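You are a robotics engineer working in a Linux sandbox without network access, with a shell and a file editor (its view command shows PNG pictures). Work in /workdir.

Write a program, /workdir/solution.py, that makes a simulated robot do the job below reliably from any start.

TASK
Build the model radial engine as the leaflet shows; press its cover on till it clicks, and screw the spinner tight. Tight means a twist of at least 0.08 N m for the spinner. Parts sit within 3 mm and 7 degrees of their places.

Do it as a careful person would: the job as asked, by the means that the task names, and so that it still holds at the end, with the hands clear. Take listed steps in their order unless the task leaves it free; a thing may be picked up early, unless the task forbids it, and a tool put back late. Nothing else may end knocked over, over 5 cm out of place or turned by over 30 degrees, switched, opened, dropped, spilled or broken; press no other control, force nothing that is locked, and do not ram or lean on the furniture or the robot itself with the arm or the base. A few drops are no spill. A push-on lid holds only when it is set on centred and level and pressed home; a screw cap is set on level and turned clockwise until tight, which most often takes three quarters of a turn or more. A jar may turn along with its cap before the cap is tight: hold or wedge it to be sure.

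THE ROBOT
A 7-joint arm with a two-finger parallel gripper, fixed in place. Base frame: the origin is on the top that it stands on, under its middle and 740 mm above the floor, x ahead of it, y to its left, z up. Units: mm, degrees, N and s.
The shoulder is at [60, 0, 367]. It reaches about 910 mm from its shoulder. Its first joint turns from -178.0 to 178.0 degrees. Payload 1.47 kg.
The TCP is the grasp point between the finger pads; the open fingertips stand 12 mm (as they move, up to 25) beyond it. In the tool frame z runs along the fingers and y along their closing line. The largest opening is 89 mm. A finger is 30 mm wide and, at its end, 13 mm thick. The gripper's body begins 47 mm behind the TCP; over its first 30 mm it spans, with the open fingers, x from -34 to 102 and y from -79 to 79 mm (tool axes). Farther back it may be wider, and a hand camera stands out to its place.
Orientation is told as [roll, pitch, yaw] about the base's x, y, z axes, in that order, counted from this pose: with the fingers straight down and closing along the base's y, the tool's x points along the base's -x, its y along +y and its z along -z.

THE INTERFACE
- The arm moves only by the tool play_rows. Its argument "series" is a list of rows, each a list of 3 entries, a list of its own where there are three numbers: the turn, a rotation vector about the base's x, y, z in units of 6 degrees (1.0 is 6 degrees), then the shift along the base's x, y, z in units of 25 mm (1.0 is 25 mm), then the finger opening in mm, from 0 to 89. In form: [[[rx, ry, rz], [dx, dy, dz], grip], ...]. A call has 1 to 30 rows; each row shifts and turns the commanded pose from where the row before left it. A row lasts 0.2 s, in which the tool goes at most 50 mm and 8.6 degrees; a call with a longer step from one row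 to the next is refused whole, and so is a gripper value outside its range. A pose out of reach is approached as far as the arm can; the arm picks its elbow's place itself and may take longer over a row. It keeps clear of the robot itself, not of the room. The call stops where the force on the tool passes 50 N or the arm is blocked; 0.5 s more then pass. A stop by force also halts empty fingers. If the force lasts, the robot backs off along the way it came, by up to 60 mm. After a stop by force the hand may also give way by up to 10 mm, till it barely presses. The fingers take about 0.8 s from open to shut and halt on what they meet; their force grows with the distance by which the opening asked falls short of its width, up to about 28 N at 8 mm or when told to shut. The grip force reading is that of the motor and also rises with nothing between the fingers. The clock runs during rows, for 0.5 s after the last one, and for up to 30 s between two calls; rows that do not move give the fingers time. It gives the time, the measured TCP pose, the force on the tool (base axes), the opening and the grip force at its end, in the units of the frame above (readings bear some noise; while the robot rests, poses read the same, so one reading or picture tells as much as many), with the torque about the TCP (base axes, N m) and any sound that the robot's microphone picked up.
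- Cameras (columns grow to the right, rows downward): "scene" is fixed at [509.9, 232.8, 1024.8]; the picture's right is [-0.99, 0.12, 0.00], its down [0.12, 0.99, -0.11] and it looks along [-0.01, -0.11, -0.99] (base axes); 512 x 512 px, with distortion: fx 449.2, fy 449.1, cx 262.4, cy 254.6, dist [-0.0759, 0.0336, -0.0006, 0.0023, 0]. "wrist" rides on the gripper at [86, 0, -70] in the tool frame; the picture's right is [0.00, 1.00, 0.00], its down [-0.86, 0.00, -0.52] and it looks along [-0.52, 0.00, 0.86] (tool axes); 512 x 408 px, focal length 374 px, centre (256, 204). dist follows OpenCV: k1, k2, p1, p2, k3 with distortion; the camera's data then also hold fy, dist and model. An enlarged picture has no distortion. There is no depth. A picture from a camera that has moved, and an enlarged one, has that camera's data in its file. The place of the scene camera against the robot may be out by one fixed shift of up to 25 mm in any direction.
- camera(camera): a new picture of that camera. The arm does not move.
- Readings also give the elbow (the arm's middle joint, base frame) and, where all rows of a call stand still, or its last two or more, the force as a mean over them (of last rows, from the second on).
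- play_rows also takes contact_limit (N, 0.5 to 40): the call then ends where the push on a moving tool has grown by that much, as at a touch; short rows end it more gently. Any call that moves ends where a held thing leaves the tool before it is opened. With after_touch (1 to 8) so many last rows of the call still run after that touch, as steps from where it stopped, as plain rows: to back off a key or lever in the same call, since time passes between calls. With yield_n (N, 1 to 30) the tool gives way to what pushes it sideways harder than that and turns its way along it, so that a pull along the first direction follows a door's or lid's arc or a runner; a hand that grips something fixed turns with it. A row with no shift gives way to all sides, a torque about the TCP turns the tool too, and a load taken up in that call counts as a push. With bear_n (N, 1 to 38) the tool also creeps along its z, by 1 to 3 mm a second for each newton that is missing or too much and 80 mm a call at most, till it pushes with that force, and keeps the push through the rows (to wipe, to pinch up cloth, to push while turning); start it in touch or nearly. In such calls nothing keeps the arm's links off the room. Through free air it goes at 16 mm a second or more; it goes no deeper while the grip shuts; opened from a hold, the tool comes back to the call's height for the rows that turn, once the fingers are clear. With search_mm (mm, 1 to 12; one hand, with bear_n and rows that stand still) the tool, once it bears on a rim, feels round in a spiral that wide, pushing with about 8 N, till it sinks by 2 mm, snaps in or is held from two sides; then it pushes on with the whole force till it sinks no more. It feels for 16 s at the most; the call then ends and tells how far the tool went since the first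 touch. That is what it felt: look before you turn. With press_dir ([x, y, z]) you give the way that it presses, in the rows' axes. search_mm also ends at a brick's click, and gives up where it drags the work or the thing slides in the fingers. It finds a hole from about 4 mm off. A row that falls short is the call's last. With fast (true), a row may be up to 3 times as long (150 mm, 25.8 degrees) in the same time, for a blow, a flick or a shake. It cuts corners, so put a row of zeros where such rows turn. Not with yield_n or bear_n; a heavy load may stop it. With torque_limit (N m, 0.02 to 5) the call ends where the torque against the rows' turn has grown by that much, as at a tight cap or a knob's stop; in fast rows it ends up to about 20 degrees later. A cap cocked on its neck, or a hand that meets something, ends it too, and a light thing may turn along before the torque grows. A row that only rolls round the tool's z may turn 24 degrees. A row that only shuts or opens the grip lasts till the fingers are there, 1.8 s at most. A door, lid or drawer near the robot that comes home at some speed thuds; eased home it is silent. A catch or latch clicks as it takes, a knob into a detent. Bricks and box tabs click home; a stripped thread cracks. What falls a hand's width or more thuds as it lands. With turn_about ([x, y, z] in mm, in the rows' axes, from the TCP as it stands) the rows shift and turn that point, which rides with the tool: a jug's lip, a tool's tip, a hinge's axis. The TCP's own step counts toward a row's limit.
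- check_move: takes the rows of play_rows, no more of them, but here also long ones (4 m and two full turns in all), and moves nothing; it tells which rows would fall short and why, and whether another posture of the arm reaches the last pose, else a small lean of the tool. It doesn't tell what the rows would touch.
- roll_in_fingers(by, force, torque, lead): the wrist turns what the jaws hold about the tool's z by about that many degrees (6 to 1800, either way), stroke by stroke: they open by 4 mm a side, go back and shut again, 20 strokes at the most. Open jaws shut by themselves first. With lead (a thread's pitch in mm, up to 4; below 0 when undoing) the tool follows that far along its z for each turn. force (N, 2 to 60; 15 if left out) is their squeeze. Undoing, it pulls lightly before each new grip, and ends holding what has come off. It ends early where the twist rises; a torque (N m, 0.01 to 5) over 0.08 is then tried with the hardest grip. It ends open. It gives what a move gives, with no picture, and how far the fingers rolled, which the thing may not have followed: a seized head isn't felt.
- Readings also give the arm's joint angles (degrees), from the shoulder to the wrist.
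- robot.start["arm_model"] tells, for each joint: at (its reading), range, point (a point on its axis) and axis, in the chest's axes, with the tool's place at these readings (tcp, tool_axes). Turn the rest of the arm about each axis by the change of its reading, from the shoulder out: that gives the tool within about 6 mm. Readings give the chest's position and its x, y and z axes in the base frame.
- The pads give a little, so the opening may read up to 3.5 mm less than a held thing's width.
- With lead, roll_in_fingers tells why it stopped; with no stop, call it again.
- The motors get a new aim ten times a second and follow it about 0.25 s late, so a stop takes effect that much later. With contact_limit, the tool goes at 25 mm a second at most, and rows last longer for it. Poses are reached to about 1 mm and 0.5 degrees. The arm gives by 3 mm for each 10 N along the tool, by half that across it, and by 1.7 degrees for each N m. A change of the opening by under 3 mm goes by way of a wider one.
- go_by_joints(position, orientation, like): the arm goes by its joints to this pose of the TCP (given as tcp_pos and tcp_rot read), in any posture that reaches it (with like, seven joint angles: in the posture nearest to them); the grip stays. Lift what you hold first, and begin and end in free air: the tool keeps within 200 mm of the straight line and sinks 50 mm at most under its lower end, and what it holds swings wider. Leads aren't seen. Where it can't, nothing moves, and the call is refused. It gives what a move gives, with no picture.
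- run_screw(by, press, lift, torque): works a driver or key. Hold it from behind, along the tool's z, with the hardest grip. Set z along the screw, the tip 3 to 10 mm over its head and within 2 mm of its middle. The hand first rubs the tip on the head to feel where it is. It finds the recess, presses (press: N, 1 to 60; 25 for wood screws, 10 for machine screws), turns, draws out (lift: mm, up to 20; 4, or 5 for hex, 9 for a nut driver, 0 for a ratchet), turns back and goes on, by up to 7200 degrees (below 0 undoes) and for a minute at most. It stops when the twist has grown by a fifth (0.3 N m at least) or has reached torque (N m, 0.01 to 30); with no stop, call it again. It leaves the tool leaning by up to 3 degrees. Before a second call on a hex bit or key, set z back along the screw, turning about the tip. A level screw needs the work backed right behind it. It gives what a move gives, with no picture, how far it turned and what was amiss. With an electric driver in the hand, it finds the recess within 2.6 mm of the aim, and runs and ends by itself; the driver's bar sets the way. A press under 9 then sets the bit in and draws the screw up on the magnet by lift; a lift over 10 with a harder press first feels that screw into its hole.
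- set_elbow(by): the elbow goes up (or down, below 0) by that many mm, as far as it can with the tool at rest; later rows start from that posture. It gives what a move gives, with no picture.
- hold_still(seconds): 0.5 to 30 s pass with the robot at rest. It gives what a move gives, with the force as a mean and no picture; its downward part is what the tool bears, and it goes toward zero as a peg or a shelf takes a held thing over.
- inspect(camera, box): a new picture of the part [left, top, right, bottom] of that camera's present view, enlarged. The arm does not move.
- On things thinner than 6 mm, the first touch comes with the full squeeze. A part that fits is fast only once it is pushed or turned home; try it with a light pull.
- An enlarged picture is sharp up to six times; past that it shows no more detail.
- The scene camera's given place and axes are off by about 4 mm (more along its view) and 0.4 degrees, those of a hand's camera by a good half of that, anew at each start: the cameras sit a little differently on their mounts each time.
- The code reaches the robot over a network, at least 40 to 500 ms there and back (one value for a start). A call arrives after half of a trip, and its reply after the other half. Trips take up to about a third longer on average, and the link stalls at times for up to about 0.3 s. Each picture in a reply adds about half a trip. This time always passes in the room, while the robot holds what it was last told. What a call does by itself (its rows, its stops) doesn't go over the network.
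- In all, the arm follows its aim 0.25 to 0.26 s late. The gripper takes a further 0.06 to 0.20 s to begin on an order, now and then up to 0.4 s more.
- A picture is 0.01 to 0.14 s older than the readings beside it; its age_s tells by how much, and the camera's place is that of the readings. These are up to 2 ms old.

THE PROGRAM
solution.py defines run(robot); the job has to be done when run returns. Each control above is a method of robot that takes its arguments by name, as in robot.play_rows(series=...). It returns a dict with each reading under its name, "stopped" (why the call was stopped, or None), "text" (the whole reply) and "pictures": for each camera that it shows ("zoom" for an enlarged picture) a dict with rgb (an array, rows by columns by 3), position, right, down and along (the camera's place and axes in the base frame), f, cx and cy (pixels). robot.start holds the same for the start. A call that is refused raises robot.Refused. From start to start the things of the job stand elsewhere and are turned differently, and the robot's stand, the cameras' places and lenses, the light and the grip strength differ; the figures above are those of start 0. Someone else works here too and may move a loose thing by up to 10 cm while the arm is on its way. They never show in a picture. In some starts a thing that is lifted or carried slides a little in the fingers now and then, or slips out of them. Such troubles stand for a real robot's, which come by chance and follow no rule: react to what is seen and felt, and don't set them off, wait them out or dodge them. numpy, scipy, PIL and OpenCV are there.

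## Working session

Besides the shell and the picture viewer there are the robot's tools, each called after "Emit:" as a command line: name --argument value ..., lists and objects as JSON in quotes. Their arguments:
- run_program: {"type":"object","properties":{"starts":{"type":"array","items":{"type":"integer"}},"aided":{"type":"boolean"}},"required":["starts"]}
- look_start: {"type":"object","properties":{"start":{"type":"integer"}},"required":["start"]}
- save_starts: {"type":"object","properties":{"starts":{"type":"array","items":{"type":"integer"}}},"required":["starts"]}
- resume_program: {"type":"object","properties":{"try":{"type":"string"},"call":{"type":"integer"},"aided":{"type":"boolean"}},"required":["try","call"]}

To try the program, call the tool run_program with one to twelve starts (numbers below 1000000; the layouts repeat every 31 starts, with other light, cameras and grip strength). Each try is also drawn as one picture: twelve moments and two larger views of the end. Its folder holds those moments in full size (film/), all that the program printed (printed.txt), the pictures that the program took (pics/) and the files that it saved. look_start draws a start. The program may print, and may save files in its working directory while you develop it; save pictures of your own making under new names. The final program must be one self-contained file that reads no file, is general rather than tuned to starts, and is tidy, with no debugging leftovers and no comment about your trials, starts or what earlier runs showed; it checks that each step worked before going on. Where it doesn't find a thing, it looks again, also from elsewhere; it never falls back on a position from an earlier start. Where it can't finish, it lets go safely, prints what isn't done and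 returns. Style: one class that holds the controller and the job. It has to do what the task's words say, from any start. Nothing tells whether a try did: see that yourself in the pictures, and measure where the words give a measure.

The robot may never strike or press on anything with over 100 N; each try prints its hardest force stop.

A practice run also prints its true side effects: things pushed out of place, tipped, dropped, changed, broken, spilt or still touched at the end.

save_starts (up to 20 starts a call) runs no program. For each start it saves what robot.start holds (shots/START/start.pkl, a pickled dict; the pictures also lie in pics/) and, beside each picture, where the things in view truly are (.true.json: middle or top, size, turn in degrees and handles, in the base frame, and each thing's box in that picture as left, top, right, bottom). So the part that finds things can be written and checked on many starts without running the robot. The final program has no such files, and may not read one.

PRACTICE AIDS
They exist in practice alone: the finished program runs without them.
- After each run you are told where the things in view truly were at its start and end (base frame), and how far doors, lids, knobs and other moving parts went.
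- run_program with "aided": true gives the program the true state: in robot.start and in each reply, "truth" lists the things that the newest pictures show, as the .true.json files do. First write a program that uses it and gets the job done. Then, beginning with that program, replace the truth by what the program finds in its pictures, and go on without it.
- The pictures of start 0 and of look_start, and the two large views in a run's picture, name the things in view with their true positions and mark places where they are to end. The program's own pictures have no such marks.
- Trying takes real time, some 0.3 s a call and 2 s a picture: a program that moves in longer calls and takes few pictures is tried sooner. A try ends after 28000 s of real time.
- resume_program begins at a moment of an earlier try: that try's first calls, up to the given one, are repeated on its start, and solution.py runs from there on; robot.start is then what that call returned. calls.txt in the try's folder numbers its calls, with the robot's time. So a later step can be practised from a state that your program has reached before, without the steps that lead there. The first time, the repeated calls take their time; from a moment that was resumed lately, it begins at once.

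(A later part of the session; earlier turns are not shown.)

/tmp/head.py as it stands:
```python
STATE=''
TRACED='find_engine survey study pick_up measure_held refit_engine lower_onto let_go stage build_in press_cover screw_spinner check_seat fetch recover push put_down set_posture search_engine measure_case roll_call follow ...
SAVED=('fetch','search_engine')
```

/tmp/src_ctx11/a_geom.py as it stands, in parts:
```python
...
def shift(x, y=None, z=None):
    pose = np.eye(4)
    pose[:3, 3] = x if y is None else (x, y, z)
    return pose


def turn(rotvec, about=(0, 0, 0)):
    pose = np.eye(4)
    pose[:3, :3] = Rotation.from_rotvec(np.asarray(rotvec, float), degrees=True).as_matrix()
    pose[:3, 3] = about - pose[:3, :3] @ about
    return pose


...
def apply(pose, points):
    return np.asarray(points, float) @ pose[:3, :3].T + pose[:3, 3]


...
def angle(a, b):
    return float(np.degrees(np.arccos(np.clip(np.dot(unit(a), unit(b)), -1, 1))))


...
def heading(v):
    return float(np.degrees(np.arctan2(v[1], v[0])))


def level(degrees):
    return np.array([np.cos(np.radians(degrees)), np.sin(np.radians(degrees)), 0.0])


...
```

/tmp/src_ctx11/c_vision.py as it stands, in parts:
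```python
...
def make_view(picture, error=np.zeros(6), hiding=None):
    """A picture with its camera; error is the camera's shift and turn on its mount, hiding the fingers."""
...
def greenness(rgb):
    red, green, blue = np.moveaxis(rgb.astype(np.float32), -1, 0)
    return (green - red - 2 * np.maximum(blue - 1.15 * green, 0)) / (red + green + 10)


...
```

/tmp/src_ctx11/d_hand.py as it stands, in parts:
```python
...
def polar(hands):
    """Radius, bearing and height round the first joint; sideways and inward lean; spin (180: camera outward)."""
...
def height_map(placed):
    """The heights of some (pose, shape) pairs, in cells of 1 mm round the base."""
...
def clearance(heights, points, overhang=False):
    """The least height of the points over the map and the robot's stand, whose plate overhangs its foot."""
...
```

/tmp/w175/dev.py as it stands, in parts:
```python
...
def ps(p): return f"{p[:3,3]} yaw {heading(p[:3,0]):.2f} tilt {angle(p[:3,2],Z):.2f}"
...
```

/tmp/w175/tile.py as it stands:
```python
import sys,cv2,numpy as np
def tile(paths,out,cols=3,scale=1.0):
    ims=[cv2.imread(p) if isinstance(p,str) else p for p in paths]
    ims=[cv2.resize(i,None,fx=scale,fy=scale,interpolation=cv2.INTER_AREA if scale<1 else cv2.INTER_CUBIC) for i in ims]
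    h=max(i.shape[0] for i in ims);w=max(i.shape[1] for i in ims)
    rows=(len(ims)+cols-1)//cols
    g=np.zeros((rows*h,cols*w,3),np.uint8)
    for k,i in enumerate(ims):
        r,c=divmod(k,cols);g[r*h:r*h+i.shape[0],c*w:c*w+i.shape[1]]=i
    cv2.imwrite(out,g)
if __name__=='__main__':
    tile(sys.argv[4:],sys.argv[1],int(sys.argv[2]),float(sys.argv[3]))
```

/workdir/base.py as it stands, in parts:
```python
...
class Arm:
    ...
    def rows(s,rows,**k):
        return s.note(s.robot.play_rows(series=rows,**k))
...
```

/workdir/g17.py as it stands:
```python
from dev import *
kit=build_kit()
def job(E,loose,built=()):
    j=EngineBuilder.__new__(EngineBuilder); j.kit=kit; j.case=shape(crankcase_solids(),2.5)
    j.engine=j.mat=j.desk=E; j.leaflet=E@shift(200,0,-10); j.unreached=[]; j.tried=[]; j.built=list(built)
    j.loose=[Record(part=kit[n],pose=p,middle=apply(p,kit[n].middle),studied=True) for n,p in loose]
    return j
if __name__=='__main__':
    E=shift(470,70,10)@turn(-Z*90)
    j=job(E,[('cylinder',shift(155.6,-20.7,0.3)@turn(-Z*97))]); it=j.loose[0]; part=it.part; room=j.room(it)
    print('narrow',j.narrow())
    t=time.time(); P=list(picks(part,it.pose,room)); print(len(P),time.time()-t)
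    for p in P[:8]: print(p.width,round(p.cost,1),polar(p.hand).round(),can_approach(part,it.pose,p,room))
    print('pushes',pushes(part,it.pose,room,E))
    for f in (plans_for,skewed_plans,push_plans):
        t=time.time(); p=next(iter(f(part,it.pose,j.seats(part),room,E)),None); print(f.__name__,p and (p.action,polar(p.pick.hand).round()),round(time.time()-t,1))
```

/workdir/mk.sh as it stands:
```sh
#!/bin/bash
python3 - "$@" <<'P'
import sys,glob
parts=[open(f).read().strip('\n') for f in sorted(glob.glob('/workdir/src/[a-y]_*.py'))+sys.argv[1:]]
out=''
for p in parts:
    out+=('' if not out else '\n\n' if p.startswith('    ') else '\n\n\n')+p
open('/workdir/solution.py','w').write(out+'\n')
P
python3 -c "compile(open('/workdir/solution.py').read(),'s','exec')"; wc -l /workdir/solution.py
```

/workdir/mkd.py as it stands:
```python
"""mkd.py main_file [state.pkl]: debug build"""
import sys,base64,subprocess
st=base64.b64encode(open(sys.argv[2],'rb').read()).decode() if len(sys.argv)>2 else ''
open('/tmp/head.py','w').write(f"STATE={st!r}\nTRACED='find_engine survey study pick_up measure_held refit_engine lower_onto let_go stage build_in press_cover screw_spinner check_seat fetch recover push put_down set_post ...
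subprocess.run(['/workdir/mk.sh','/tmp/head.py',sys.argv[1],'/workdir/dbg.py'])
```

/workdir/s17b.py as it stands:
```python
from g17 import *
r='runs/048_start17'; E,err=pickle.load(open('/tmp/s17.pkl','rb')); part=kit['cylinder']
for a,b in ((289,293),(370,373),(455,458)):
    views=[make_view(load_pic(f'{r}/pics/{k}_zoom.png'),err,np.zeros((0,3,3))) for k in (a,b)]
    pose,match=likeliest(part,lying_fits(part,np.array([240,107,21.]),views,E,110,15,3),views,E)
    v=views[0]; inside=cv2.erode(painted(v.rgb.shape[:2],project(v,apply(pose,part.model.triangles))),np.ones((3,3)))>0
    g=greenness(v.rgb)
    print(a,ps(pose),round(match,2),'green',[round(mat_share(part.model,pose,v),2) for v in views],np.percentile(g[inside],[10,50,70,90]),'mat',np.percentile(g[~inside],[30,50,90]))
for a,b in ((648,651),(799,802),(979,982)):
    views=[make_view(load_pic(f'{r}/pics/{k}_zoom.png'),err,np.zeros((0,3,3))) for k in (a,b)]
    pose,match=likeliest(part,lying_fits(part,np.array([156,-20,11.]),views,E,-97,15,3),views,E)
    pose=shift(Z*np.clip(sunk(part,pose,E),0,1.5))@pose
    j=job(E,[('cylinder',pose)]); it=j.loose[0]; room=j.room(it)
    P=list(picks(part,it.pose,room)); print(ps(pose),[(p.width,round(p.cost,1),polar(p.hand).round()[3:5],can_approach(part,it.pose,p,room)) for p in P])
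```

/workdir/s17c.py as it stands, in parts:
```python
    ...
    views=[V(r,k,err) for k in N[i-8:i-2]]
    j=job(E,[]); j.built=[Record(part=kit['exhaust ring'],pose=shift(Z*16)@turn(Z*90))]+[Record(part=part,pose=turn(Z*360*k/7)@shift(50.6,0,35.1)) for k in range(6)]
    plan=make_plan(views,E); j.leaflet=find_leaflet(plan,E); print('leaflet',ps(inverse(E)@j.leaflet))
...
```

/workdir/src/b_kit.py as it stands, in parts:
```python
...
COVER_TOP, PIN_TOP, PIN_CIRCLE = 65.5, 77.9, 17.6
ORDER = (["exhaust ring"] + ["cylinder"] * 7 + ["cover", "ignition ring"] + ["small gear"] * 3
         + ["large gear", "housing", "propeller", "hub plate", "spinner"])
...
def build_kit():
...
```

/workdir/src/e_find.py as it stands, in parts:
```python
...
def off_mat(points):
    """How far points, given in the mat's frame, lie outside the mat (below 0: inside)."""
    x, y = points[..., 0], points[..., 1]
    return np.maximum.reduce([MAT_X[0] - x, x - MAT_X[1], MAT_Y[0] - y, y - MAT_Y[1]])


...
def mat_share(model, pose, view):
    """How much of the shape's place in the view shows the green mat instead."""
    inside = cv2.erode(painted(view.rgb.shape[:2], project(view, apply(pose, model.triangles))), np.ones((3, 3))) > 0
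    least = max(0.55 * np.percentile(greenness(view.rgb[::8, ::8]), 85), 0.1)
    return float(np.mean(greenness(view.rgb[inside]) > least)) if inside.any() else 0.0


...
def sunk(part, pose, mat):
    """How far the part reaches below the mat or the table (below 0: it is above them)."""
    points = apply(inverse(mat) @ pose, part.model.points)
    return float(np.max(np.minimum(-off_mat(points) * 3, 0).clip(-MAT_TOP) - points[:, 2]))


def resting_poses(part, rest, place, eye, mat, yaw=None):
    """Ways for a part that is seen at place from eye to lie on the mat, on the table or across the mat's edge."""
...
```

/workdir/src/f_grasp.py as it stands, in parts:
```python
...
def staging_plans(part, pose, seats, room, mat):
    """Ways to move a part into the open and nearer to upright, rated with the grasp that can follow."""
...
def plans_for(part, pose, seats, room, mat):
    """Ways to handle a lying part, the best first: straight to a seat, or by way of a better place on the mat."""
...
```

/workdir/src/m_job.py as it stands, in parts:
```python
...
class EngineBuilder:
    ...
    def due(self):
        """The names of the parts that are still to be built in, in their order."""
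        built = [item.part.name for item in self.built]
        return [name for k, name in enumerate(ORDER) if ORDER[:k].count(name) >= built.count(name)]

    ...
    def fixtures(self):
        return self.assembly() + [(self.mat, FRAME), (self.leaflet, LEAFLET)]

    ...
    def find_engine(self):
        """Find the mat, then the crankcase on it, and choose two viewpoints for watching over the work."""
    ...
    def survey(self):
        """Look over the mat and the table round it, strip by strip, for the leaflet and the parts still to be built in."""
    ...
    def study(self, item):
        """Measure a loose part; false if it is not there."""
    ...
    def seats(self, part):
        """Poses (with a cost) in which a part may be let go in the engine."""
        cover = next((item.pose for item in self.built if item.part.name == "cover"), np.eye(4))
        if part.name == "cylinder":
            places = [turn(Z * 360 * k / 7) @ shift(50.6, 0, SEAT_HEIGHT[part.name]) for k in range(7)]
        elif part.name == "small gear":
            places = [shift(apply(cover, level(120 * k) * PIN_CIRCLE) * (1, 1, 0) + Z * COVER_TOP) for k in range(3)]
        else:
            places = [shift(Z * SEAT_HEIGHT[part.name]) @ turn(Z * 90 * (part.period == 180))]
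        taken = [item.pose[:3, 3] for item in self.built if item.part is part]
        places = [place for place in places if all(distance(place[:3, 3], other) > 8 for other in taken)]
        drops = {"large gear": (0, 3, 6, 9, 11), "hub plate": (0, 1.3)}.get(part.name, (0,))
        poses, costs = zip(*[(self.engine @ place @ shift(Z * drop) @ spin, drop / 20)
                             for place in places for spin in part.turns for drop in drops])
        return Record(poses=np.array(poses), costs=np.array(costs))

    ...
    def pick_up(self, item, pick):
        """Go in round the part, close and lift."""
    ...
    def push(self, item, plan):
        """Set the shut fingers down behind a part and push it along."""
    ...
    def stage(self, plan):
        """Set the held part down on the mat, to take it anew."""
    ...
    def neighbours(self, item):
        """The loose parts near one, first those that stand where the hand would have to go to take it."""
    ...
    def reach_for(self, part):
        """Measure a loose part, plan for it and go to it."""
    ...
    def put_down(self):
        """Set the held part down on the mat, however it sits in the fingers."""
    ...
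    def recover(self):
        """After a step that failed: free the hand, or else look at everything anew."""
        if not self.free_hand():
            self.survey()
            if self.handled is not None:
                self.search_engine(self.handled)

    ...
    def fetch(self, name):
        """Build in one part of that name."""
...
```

```bash
cd /workdir && cat > gs.py <<'E'
from dev import *
kit=build_kit(); rows=[]
for f in sorted(glob.glob('runs/046_*/study*.pkl'))[::2]:
    d=pickle.load(open(f,'rb')); p,h=d['views'][0]; v=make_view(p,d['err'],h); part=kit[d['name']]; pose=d['out'][0]
    g=greenness(v.rgb); p85=np.percentile(g[::8,::8],85); least=max(0.55*p85,.1)
    mat=g[g>0.1]
    rows.append((p85,mat_share(part.model,pose,v),np.mean(mat>least) if len(mat)>5000 else 1,f[9:17],d['name']))
a=np.array([r[:3] for r in rows]); print(len(a),np.percentile(a,[0,5,50,95,100],axis=0))
print(sorted(rows,key=lambda r:-r[1])[:4]); print(sorted(rows,key=lambda r:r[2])[:4])
E
python3 gs.py; python3 s17b.py | head -3; cat >> s17c.py <<'E'
    print([(o.part.name,o.middle.round()) for o in j.neighbours(it)])
    o=j.neighbours(it)[0]; p=staging_plans(o.part,o.pose,j.seats(o.part),j.room(o),E)[0]; print(ps(p.settled)); o.pose=p.settled
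    room=j.room(it)
    for p in itertools.islice(plans_for(part,it.pose,j.seats(part),room,E),5): print(p.action,round(p.cost,1),polar(p.pick.hand).round(),polar(p.pick.hover).round(),p.pick.lift,p.pick.opening,p.pick.grasp[:3,3],ps(p.berth))
E
python3 s17c.py | tail -9
```

```text
135 [[-0.07  0.    0.97]
 [ 0.    0.    0.98]
 [ 0.21  0.    0.99]
 [ 0.24  0.07  1.  ]
 [ 0.25  0.1   1.  ]]
[(np.float32(0.22807017), 0.09572532969531605, np.float64(0.9862200331981823), 'start229', 'cylinder'), (np.float32(0.20567375), 0.09340864725671803, np.float64(0.9749462087959377), 'start195', 'cylinder'), (np.float32(0.23287672), 0.0919193304980107, np.float64(0.9850243822131897), 'start220', 'cylinder'), (np.float32(0.20670392), 0.08493035035880118, np.float64(0.988818187843839), 'start225', 'cylinder')]
[(np.float32(0.2516129), 0.036278324559395746, np.float64(0.9723395737103453), 'start218', 'cylinder'), (np.float32(0.20567375), 0.09340864725671803, np.float64(0.9749462087959377), 'start195', 'cylinder'), (np.float32(0.2413793), 0.050396235760277366, np.float64(0.9774164359364756), 'start232', 'cylinder'), (np.float32(0.2326386), 0.0, np.float64(0.9785679879115006), 'start227', 'propeller')]
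289 [241.14 106.34   9.64] yaw 110.27 tilt 0.28 0.29 green [0.11, 0.22] [0.04 0.08 0.1  0.15] mat [0.2  0.25 0.27]
370 [241.33 106.6    9.82] yaw 110.20 tilt 0.39 0.28 green [0.11, 0.22] [0.04 0.08 0.1  0.16] mat [0.2  0.26 0.27]
455 [241.26 106.51   9.93] yaw 110.21 tilt 0.42 0.29 green [0.1, 0.22] [0.04 0.07 0.1  0.15] mat [0.21 0.25 0.27]
skewed_plans None 1.0
push_plans None 6.2
[('spinner', array([282., -34.,  23.]))]
[639.42  62.55  10.  ] yaw 180.00 tilt 0.00
stage 10.3 [107. -12.  34.  -4.  40. 184.] [136. -10.  70.  -3.  40. 183.] 2 60.4 [ 0.2   9.63 33.33] [389.26 -62.29  11.75] yaw -105.00 tilt 9.19
stage 10.4 [107. -12.  34.  -4.  40. 184.] [136. -10.  70.  -3.  40. 183.] 2 60.4 [ 0.2   9.63 33.33] [387.62 -61.85  10.  ] yaw -105.00 tilt 0.00
stage 10.5 [109. -11.  36.  -4.  40. 184.] [138. -10.  73.  -3.  40. 183.] 2 60.4 [ 0.2  11.56 35.63] [389.26 -62.29  11.75] yaw -105.00 tilt 9.19
stage 10.6 [109. -11.  36.  -4.  40. 184.] [138. -10.  73.  -3.  40. 183.] 2 60.4 [ 0.2  11.56 35.63] [387.62 -61.85  10.  ] yaw -105.00 tilt 0.00
stage 10.7 [107. -12.  34.  -4.  40. 184.] [136. -10.  70.  -3.  40. 183.] 2 60.4 [ 0.2   9.63 33.33] [390.85 -62.72  13.45] yaw -105.00 tilt 18.37
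```

```bash
cd /workdir && cat > stress.py <<'E'
from g17 import *
import sys
rng=np.random.default_rng(int(sys.argv[1])); T0=time.time()
LAY=[(470,70),(520,170),(470,120),(520,70),(470,170),(420,220),(570,20),(470,270),(520,220),(520,120)]
seatof={'exhaust ring':shift(Z*16)@turn(Z*90),'cover':shift(Z*56),'ignition ring':shift(Z*58.1)@turn(Z*90),'large gear':shift(Z*65.5),'housing':shift(Z*65.5),'propeller':shift(Z*88.7)@turn(Z*90),'hub plate':shift(Z*99.6)}
def built_before(name):
    out=[]
    for k,n in enumerate(ORDER[:ORDER.index(name)]):
        p=seatof.get(n)
        if n=='cylinder': p=turn(Z*360*k/7)@shift(50.6,0,35.1)
        if n=='small gear': p=shift(level(120*k)*17.6+Z*65.5)
        out.append(Record(part=kit[n],pose=p))
    return out
while time.time()-T0<float(sys.argv[2]):
    xy=LAY[rng.integers(len(LAY))]; E=shift(*xy,10)@turn(-Z*90); name=list(kit)[rng.integers(10)]; part=kit[name]
    j=job(E,[],built_before(name)); j.leaflet=E@shift(228,-60,-10)
    q=np.array([rng.uniform(-165,330),rng.uniform(-400,420),0]); off=off_mat(q)
    if not -30<off<120: continue
    place=apply(E,q+Z*part.middle[2]); G=resting_poses(part,np.eye(4),place,place+Z*1000,E)
    G=[g for g in G if abs(sunk(part,g,E))<0.6 and angle(g[:3,2],Z)<1]
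    if not G: continue
    pose=G[rng.integers(len(G))]
    if part.period in (120,180) and rng.random()<.5: pose=pose@turn(Z*180)
    P=apply(pose,part.model.points)
    if clearance(height_map(j.fixtures()),P,True)<-0.5 and (clearance(height_map(j.fixtures()),P+Z*12,True)<0 or True): continue
    if np.min(np.hypot(P[:,0],P[:,1]))<130: continue
    j.loose=[Record(part=part,pose=pose,middle=apply(pose,part.middle),studied=True)]; it=j.loose[0]; room=j.room(it); got=None
    for f in (plans_for,skewed_plans,push_plans):
        p=next(iter(f(part,pose,j.seats(part),room,E)),None)
        if p: got=f.__name__[:4]+p.action; break
    print(name,xy,'base',it.middle[:2].round(),'E',q[:2].round(),'off',round(off),'r',round(polar(pose)[0]),'yaw',round(heading(pose[:3,0])),got,flush=True)
E
cat > main11.py <<'E'
def main(j):
    j.find_engine(); j.survey(); j.tried=[]
    hard=lambda:[i for i in j.loose if i.pose[0,3]<180 and abs(i.pose[1,3])<50]
    if not hard(): j.fetch(j.due()[0]); return
    def options(part):
        i=hard()[0]
        for p in (plans_for,skewed_plans,push_plans): yield i,p
        for o in j.neighbours(i)[:3]: yield o,staging_plans
    j.options=options
    for k in range(7):
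        if not hard(): break
        try:
            item,plan=j.reach_for(hard()[0].part)
            if plan.action=='push': j.push(item,plan); continue
            j.pick_up(item,plan.pick)
            if plan.action=='seat': j.put_down()
            else: j.stage(plan)
            j.study(j.loose[-1])
        except RuntimeError: j.recover()
E
python3 mkd.py main11.py; (nice python3 stress.py 1 700 > /tmp/st1.txt 2>&1 &)
```

```text
2134 /workdir/solution.py
```

Emit:
run_program --starts '[17,48,79,22]'

```text
start 17: the program ran to its end; ended at 289 s after 124 calls; force stops 0; side effects: none; picture: runs/049_start17/film.png
truly, at the start (base frame, mm): exhaust ring middle [692.0, -53.0, 16.0], turned 180.0 degrees; finned cylinder middle [439.0, 183.0, 21.0], turned -166.0 degrees; finned cylinder middle [333.0, 185.0, 21.0], turned -59.0 degrees; finned cylinder middle [242.0, 107.0, 21.0], turned 110.0 degrees; finned cylinder middle [367.0, 109.0, 21.0], turned -15.0 degrees; finned cylinder middle [156.0, -21.0, 11.0], turned -97.0 degrees; finned cylinder middle [174.0, 76.0, 21.0], turned -161.0 degrees; ignition ring middle [791.0, 126.0, 13.0], turned -161.0 degrees; large gear middle [597.0, 4.0, 15.0], turned -126.0 degrees; small gear middle [808.0, 46.0, 5.0], turned 77.0 degrees; small gear middle [383.0, 237.0, 5.0], turned -81.0 degrees; small gear middle [302.0, 106.0, 15.0], turned -52.0 degrees; gear housing middle [547.0, 227.0, 17.0], turned 94.0 degrees; propeller middle [280.0, -87.0, 16.0], turned 180.0 degrees; hub plate middle [476.0, -65.0, 19.0], turned 180.0 degrees; crankcase cover middle [558.0, -67.0, 21.0], turned 180.0 degrees
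truly, at the end (base frame, mm): exhaust ring middle [692.0, -53.0, 16.0], turned 180.0 degrees; finned cylinder middle [439.0, 183.0, 21.0], turned -166.0 degrees; finned cylinder middle [333.0, 185.0, 21.0], turned -60.0 degrees; finned cylinder middle [242.0, 107.0, 21.0], turned 110.0 degrees; finned cylinder middle [228.0, 219.0, 11.0], turned -174.0 degrees; finned cylinder middle [367.0, 109.0, 21.0], turned -15.0 degrees; finned cylinder middle [333.0, 27.0, 21.0], turned -117.0 degrees; finned cylinder middle [174.0, 76.0, 21.0], turned -161.0 degrees; ignition ring middle [791.0, 126.0, 13.0], turned -161.0 degrees; large gear middle [597.0, 4.0, 15.0], turned -126.0 degrees; small gear middle [808.0, 46.0, 5.0], turned 77.0 degrees; small gear middle [383.0, 237.0, 5.0], turned -81.0 degrees; small gear middle [302.0, 106.0, 15.0], turned -52.0 degrees; gear housing middle [547.0, 227.0, 17.0], turned 94.0 degrees; propeller middle [280.0, -87.0, 16.0], turned 180.0 degrees; hub plate middle [476.0, -65.0, 19.0], turned 180.0 degrees
built 0 robot t 289.1 real 688 calls 124

start 48: the program ran to its end; ended at 294 s after 124 calls; force stops 0; side effects: none; picture: runs/049_start48/film.png
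truly, at the start (base frame, mm): exhaust ring middle [692.0, -53.0, 16.0], turned 180.0 degrees; finned cylinder middle [439.0, 183.0, 21.0], turned -166.0 degrees; finned cylinder middle [333.0, 185.0, 21.0], turned -59.0 degrees; finned cylinder middle [242.0, 107.0, 21.0], turned 110.0 degrees; finned cylinder middle [228.0, 219.0, 11.0], turned -174.0 degrees; finned cylinder middle [367.0, 109.0, 21.0], turned -15.0 degrees; finned cylinder middle [156.0, -21.0, 11.0], turned -97.0 degrees; finned cylinder middle [174.0, 76.0, 21.0], turned -161.0 degrees; ignition ring middle [791.0, 126.0, 13.0], turned -161.0 degrees; large gear middle [597.0, 4.0, 15.0], turned -126.0 degrees; small gear middle [808.0, 46.0, 5.0], turned 77.0 degrees; small gear middle [383.0, 237.0, 5.0], turned -81.0 degrees; small gear middle [302.0, 106.0, 15.0], turned -52.0 degrees; gear housing middle [547.0, 227.0, 17.0], turned 94.0 degrees; propeller middle [280.0, -87.0, 16.0], turned 180.0 degrees; hub plate middle [476.0, -65.0, 19.0], turned 180.0 degrees
truly, at the end (base frame, mm): exhaust ring middle [692.0, -53.0, 16.0], turned 180.0 degrees; finned cylinder middle [439.0, 183.0, 21.0], turned -166.0 degrees; finned cylinder middle [333.0, 185.0, 21.0], turned -59.0 degrees; finned cylinder middle [242.0, 107.0, 21.0], turned 110.0 degrees; finned cylinder middle [228.0, 219.0, 11.0], turned -174.0 degrees; finned cylinder middle [367.0, 109.0, 21.0], turned -15.0 degrees; finned cylinder middle [337.0, 26.0, 21.0], turned -115.0 degrees; finned cylinder middle [174.0, 76.0, 21.0], turned -161.0 degrees; ignition ring middle [791.0, 126.0, 13.0], turned -161.0 degrees; large gear middle [597.0, 4.0, 15.0], turned -126.0 degrees; small gear middle [808.0, 46.0, 5.0],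 turned 77.0 degrees; small gear middle [383.0, 237.0, 5.0], turned -81.0 degrees; small gear middle [302.0, 106.0, 15.0], turned -52.0 degrees; gear housing middle [547.0, 227.0, 17.0], turned 94.0 degrees; propeller middle [280.0, -87.0, 16.0], turned 180.0 degrees; hub plate middle [476.0, -65.0, 19.0], turned -180.0 degrees
built 0 robot t 294.0 real 638 calls 124

start 79: the program ran to its end; ended at 291 s after 124 calls; force stops 0; side effects: none; picture: runs/049_start79/film.png
truly, at the start (base frame, mm): exhaust ring middle [692.0, -53.0, 16.0], turned 180.0 degrees; finned cylinder middle [439.0, 183.0, 21.0], turned -166.0 degrees; finned cylinder middle [333.0, 185.0, 21.0], turned -59.0 degrees; finned cylinder middle [242.0, 107.0, 21.0], turned 110.0 degrees; finned cylinder middle [228.0, 219.0, 11.0], turned -174.0 degrees; finned cylinder middle [367.0, 109.0, 21.0], turned -15.0 degrees; finned cylinder middle [156.0, -21.0, 11.0], turned -97.0 degrees; finned cylinder middle [174.0, 76.0, 21.0], turned -161.0 degrees; ignition ring middle [791.0, 126.0, 13.0], turned -161.0 degrees; large gear middle [597.0, 4.0, 15.0], turned -126.0 degrees; small gear middle [808.0, 46.0, 5.0], turned 77.0 degrees; small gear middle [383.0, 237.0, 5.0], turned -81.0 degrees; small gear middle [302.0, 106.0, 15.0], turned -52.0 degrees; gear housing middle [547.0, 227.0, 17.0], turned 94.0 degrees; propeller middle [280.0, -87.0, 16.0], turned 180.0 degrees; hub plate middle [476.0, -65.0, 19.0], turned 180.0 degrees
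truly, at the end (base frame, mm): exhaust ring middle [692.0, -53.0, 16.0], turned 180.0 degrees; finned cylinder middle [439.0, 183.0, 21.0], turned -166.0 degrees; finned cylinder middle [333.0, 185.0, 21.0], turned -60.0 degrees; finned cylinder middle [242.0, 107.0, 21.0], turned 110.0 degrees; finned cylinder middle [228.0, 219.0, 11.0], turned -174.0 degrees; finned cylinder middle [367.0, 109.0, 21.0], turned -15.0 degrees; finned cylinder middle [332.0, 29.0, 21.0], turned -117.0 degrees; finned cylinder middle [174.0, 76.0, 21.0], turned -161.0 degrees; ignition ring middle [791.0, 126.0, 13.0], turned -161.0 degrees; large gear middle [597.0, 4.0, 15.0], turned -126.0 degrees; small gear middle [808.0, 46.0, 5.0], turned 77.0 degrees; small gear middle [383.0, 237.0, 5.0], turned -81.0 degrees; small gear middle [302.0, 106.0, 15.0], turned -51.0 degrees; gear housing middle [547.0, 227.0, 17.0], turned 94.0 degrees; propeller middle [280.0, -87.0, 16.0], turned 180.0 degrees; hub plate middle [476.0, -65.0, 19.0], turned 180.0 degrees
built 0 robot t 290.5 real 687 calls 124

start 22: the program ran to its end; ended at 211 s after 95 calls; force stops 0; side effects: none; picture: runs/049_start22/film.png
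truly, at the start (base frame, mm): exhaust ring middle [806.0, -17.0, 13.0], turned -98.0 degrees; finned cylinder middle [382.0, 107.0, 21.0], turned 54.0 degrees; finned cylinder middle [210.0, 284.0, 17.0], turned 139.0 degrees; finned cylinder middle [198.0, 207.0, 11.0], turned 93.0 degrees; finned cylinder middle [407.0, 161.0, 21.0], turned -3.0 degrees; finned cylinder middle [307.0, 271.0, 21.0], turned -10.0 degrees; finned cylinder middle [545.0, 337.0, 11.0], turned 172.0 degrees; finned cylinder middle [269.0, 98.0, 21.0], turned -160.0 degrees; ignition ring middle [803.0, 184.0, 16.0], turned 96.0 degrees; large gear middle [667.0, 153.0, 15.0], turned -19.0 degrees; small gear middle [432.0, 338.0, 5.0], turned 60.0 degrees; small gear middle [320.0, 225.0, 15.0], turned -143.0 degrees; small gear middle [576.0, 15.0, 15.0], turned -171.0 degrees; gear housing middle [690.0, 277.0, 22.0], turned -89.0 degrees; propeller middle [330.0, 13.0, 16.0], turned -180.0 degrees; hub plate middle [526.0, 35.0, 19.0], turned -180.0 degrees
truly, at the end (base frame, mm): exhaust ring middle [520.0, 170.0, 32.0], turned -180.0 degrees; finned cylinder middle [382.0, 107.0, 21.0], turned 54.0 degrees; finned cylinder middle [210.0, 284.0, 17.0], turned 139.0 degrees; finned cylinder middle [198.0, 207.0, 11.0], turned 93.0 degrees; finned cylinder middle [407.0, 161.0, 21.0], turned -3.0 degrees; finned cylinder middle [307.0, 271.0, 21.0], turned -10.0 degrees; finned cylinder middle [545.0, 337.0, 11.0], turned 172.0 degrees; finned cylinder middle [269.0, 98.0, 21.0], turned -160.0 degrees; ignition ring middle [803.0, 184.0, 16.0], turned 96.0 degrees; large gear middle [667.0, 153.0, 15.0], turned -19.0 degrees; small gear middle [432.0, 338.0, 5.0], turned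 60.0 degrees; small gear middle [320.0, 225.0, 15.0], turned -143.0 degrees; small gear middle [576.0, 15.0, 15.0], turned -171.0 degrees; gear housing middle [690.0, 277.0, 22.0], turned -89.0 degrees; propeller middle [330.0, 13.0, 16.0], turned 180.0 degrees; hub plate middle [526.0, 35.0, 19.0], turned 180.0 degrees
built 1 robot t 210.6 real 481 calls 95
```

```bash
cd /workdir && wc -l /tmp/st1.txt; grep -c None /tmp/st1.txt; grep None /tmp/st1.txt | head -30; ./mk.sh && python3 lint.py; wc -l solution.py
```

```text
137 /tmp/st1.txt
19
hub plate (520, 220) base [266.  43.] E [ 177. -254.] off 1 r 211 yaw 0 None
hub plate (470, 270) base [823. 139.] E [131. 353.] off 54 r 775 yaw 0 None
hub plate (470, 270) base [861. 361.] E [-91. 391.] off 93 r 879 yaw 0 None
spinner (520, 170) base [901. 257.] E [-87. 381.] off 82 r 879 yaw 0 None
large gear (420, 220) base [138. 132.] E [  88. -282.] off -16 r 154 yaw 0 None
large gear (520, 120) base [138. 128.] E [  -8. -382.] off 84 r 150 yaw 0 None
large gear (470, 170) base [137. 128.] E [  42. -333.] off 35 r 149 yaw 0 None
hub plate (470, 120) base [782. -75.] E [195. 312.] off 18 r 726 yaw 0 None
hub plate (570, 20) base [241.   7.] E [  13. -329.] off 31 r 182 yaw 0 None
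hub plate (520, 120) base [ 887. -124.] E [244. 367.] off 69 r 836 yaw 0 None
propeller (470, 270) base [147. 323.] E [ -53. -323.] off 25 r 335 yaw 90 None
propeller (470, 70) base [784.  20.] E [ 50. 314.] off 16 r 724 yaw 90 None
small gear (520, 70) base [ 899. -146.] E [216. 379.] off 81 r 852 yaw 0 None
hub plate (520, 220) base [848.  93.] E [127. 328.] off 30 r 794 yaw 0 None
hub plate (570, 20) base [202.  16.] E [   4. -368.] off 70 r 143 yaw 0 None
propeller (570, 20) base [979. -41.] E [ 61. 409.] off 111 r 920 yaw 22 None
hub plate (470, 70) base [864. -33.] E [103. 394.] off 95 r 804 yaw 0 None
propeller (520, 120) base [926. 127.] E [ -7. 406.] off 108 r 875 yaw -80 None
hub plate (520, 120) base [790. -55.] E [175. 270.] off -1 r 732 yaw 0 None
1983 /workdir/solution.py
unused def __init__
unused push_plans seats
1983 solution.py
```

```bash
cd /workdir && cat stress.py; grep "hub plate" /tmp/st1.txt; ls src; wc -l src/*
```

```text
from g17 import *
import sys
rng=np.random.default_rng(int(sys.argv[1])); T0=time.time()
LAY=[(470,70),(520,170),(470,120),(520,70),(470,170),(420,220),(570,20),(470,270),(520,220),(520,120)]
seatof={'exhaust ring':shift(Z*16)@turn(Z*90),'cover':shift(Z*56),'ignition ring':shift(Z*58.1)@turn(Z*90),'large gear':shift(Z*65.5),'housing':shift(Z*65.5),'propeller':shift(Z*88.7)@turn(Z*90),'hub plate':shift(Z*99.6)}
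def built_before(name):
    out=[]
    for k,n in enumerate(ORDER[:ORDER.index(name)]):
        p=seatof.get(n)
        if n=='cylinder': p=turn(Z*360*k/7)@shift(50.6,0,35.1)
        if n=='small gear': p=shift(level(120*k)*17.6+Z*65.5)
        out.append(Record(part=kit[n],pose=p))
    return out
while time.time()-T0<float(sys.argv[2]):
    xy=LAY[rng.integers(len(LAY))]; E=shift(*xy,10)@turn(-Z*90); name=list(kit)[rng.integers(10)]; part=kit[name]
    j=job(E,[],built_before(name)); j.leaflet=E@shift(228,-60,-10)
    q=np.array([rng.uniform(-165,330),rng.uniform(-400,420),0]); off=off_mat(q)
    if not -30<off<120: continue
    place=apply(E,q+Z*part.middle[2]); G=resting_poses(part,np.eye(4),place,place+Z*1000,E)
    G=[g for g in G if abs(sunk(part,g,E))<0.6 and angle(g[:3,2],Z)<1]
    if not G: continue
    pose=G[rng.integers(len(G))]
    if part.period in (120,180) and rng.random()<.5: pose=pose@turn(Z*180)
    P=apply(pose,part.model.points)
    if clearance(height_map(j.fixtures()),P,True)<-0.5 and (clearance(height_map(j.fixtures()),P+Z*12,True)<0 or True): continue
    if np.min(np.hypot(P[:,0],P[:,1]))<130: continue
    j.loose=[Record(part=part,pose=pose,middle=apply(pose,part.middle),studied=True)]; it=j.loose[0]; room=j.room(it); got=None
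    for f in (plans_for,skewed_plans,push_plans):
        p=next(iter(f(part,pose,j.seats(part),room,E)),None)
        if p: got=f.__name__[:4]+p.action; break
    print(name,xy,'base',it.middle[:2].round(),'E',q[:2].round(),'off',round(off),'r',round(polar(pose)[0]),'yaw',round(heading(pose[:3,0])),got,flush=True)
hub plate (470, 270) base [503. 415.] E [-145.   33.] off 11 r 608 yaw 0 planseat
hub plate (520, 220) base [266.  43.] E [ 177. -254.] off 1 r 211 yaw 0 None
hub plate (470, 70) base [424. -89.] E [159. -46.] off -18 r 374 yaw 0 planseat
hub plate (470, 270) base [823. 139.] E [131. 353.] off 54 r 775 yaw 0 None
hub plate (470, 270) base [861. 361.] E [-91. 391.] off 93 r 879 yaw 0 None
hub plate (570, 20) base [575. 177.] E [-157.    5.] off 22 r 544 yaw 0 planseat
hub plate (520, 170) base [230. 198.] E [ -28. -290.] off -8 r 261 yaw 0 planseat
hub plate (470, 120) base [782. -75.] E [195. 312.] off 18 r 726 yaw 0 None
hub plate (470, 70) base [416. -99.] E [169. -54.] off -7 r 369 yaw 0 planseat
hub plate (570, 20) base [241.   7.] E [  13. -329.] off 31 r 182 yaw 0 None
hub plate (520, 120) base [ 887. -124.] E [244. 367.] off 69 r 836 yaw 0 None
hub plate (420, 220) base [694. 297.] E [-77. 274.] off -24 r 701 yaw 0 planseat
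hub plate (520, 120) base [272. -64.] E [ 184. -248.] off 8 r 221 yaw 0 planseat
hub plate (520, 220) base [848.  93.] E [127. 328.] off 30 r 794 yaw 0 None
hub plate (570, 20) base [202.  16.] E [   4. -368.] off 70 r 143 yaw 0 None
hub plate (470, 170) base [ 690. -103.] E [273. 220.] off 97 r 638 yaw 0 planseat
hub plate (520, 220) base [750. 366.] E [-146.  230.] off 11 r 781 yaw 0 pushpush
hub plate (520, 120) base [294. -53.] E [ 173. -226.] off -3 r 240 yaw 0 planseat
hub plate (470, 70) base [864. -33.] E [103. 394.] off 95 r 804 yaw 0 None
hub plate (520, 120) base [790. -55.] E [175. 270.] off -1 r 732 yaw 0 None
a_geom.py
b_kit.py
c_vision.py
d_hand.py
e_find.py
f_grasp.py
m_job.py
   161 src/a_geom.py
   100 src/b_kit.py
   241 src/c_vision.py
   175 src/d_hand.py
   270 src/e_find.py
   279 src/f_grasp.py
   749 src/m_job.py
  1975 total
```

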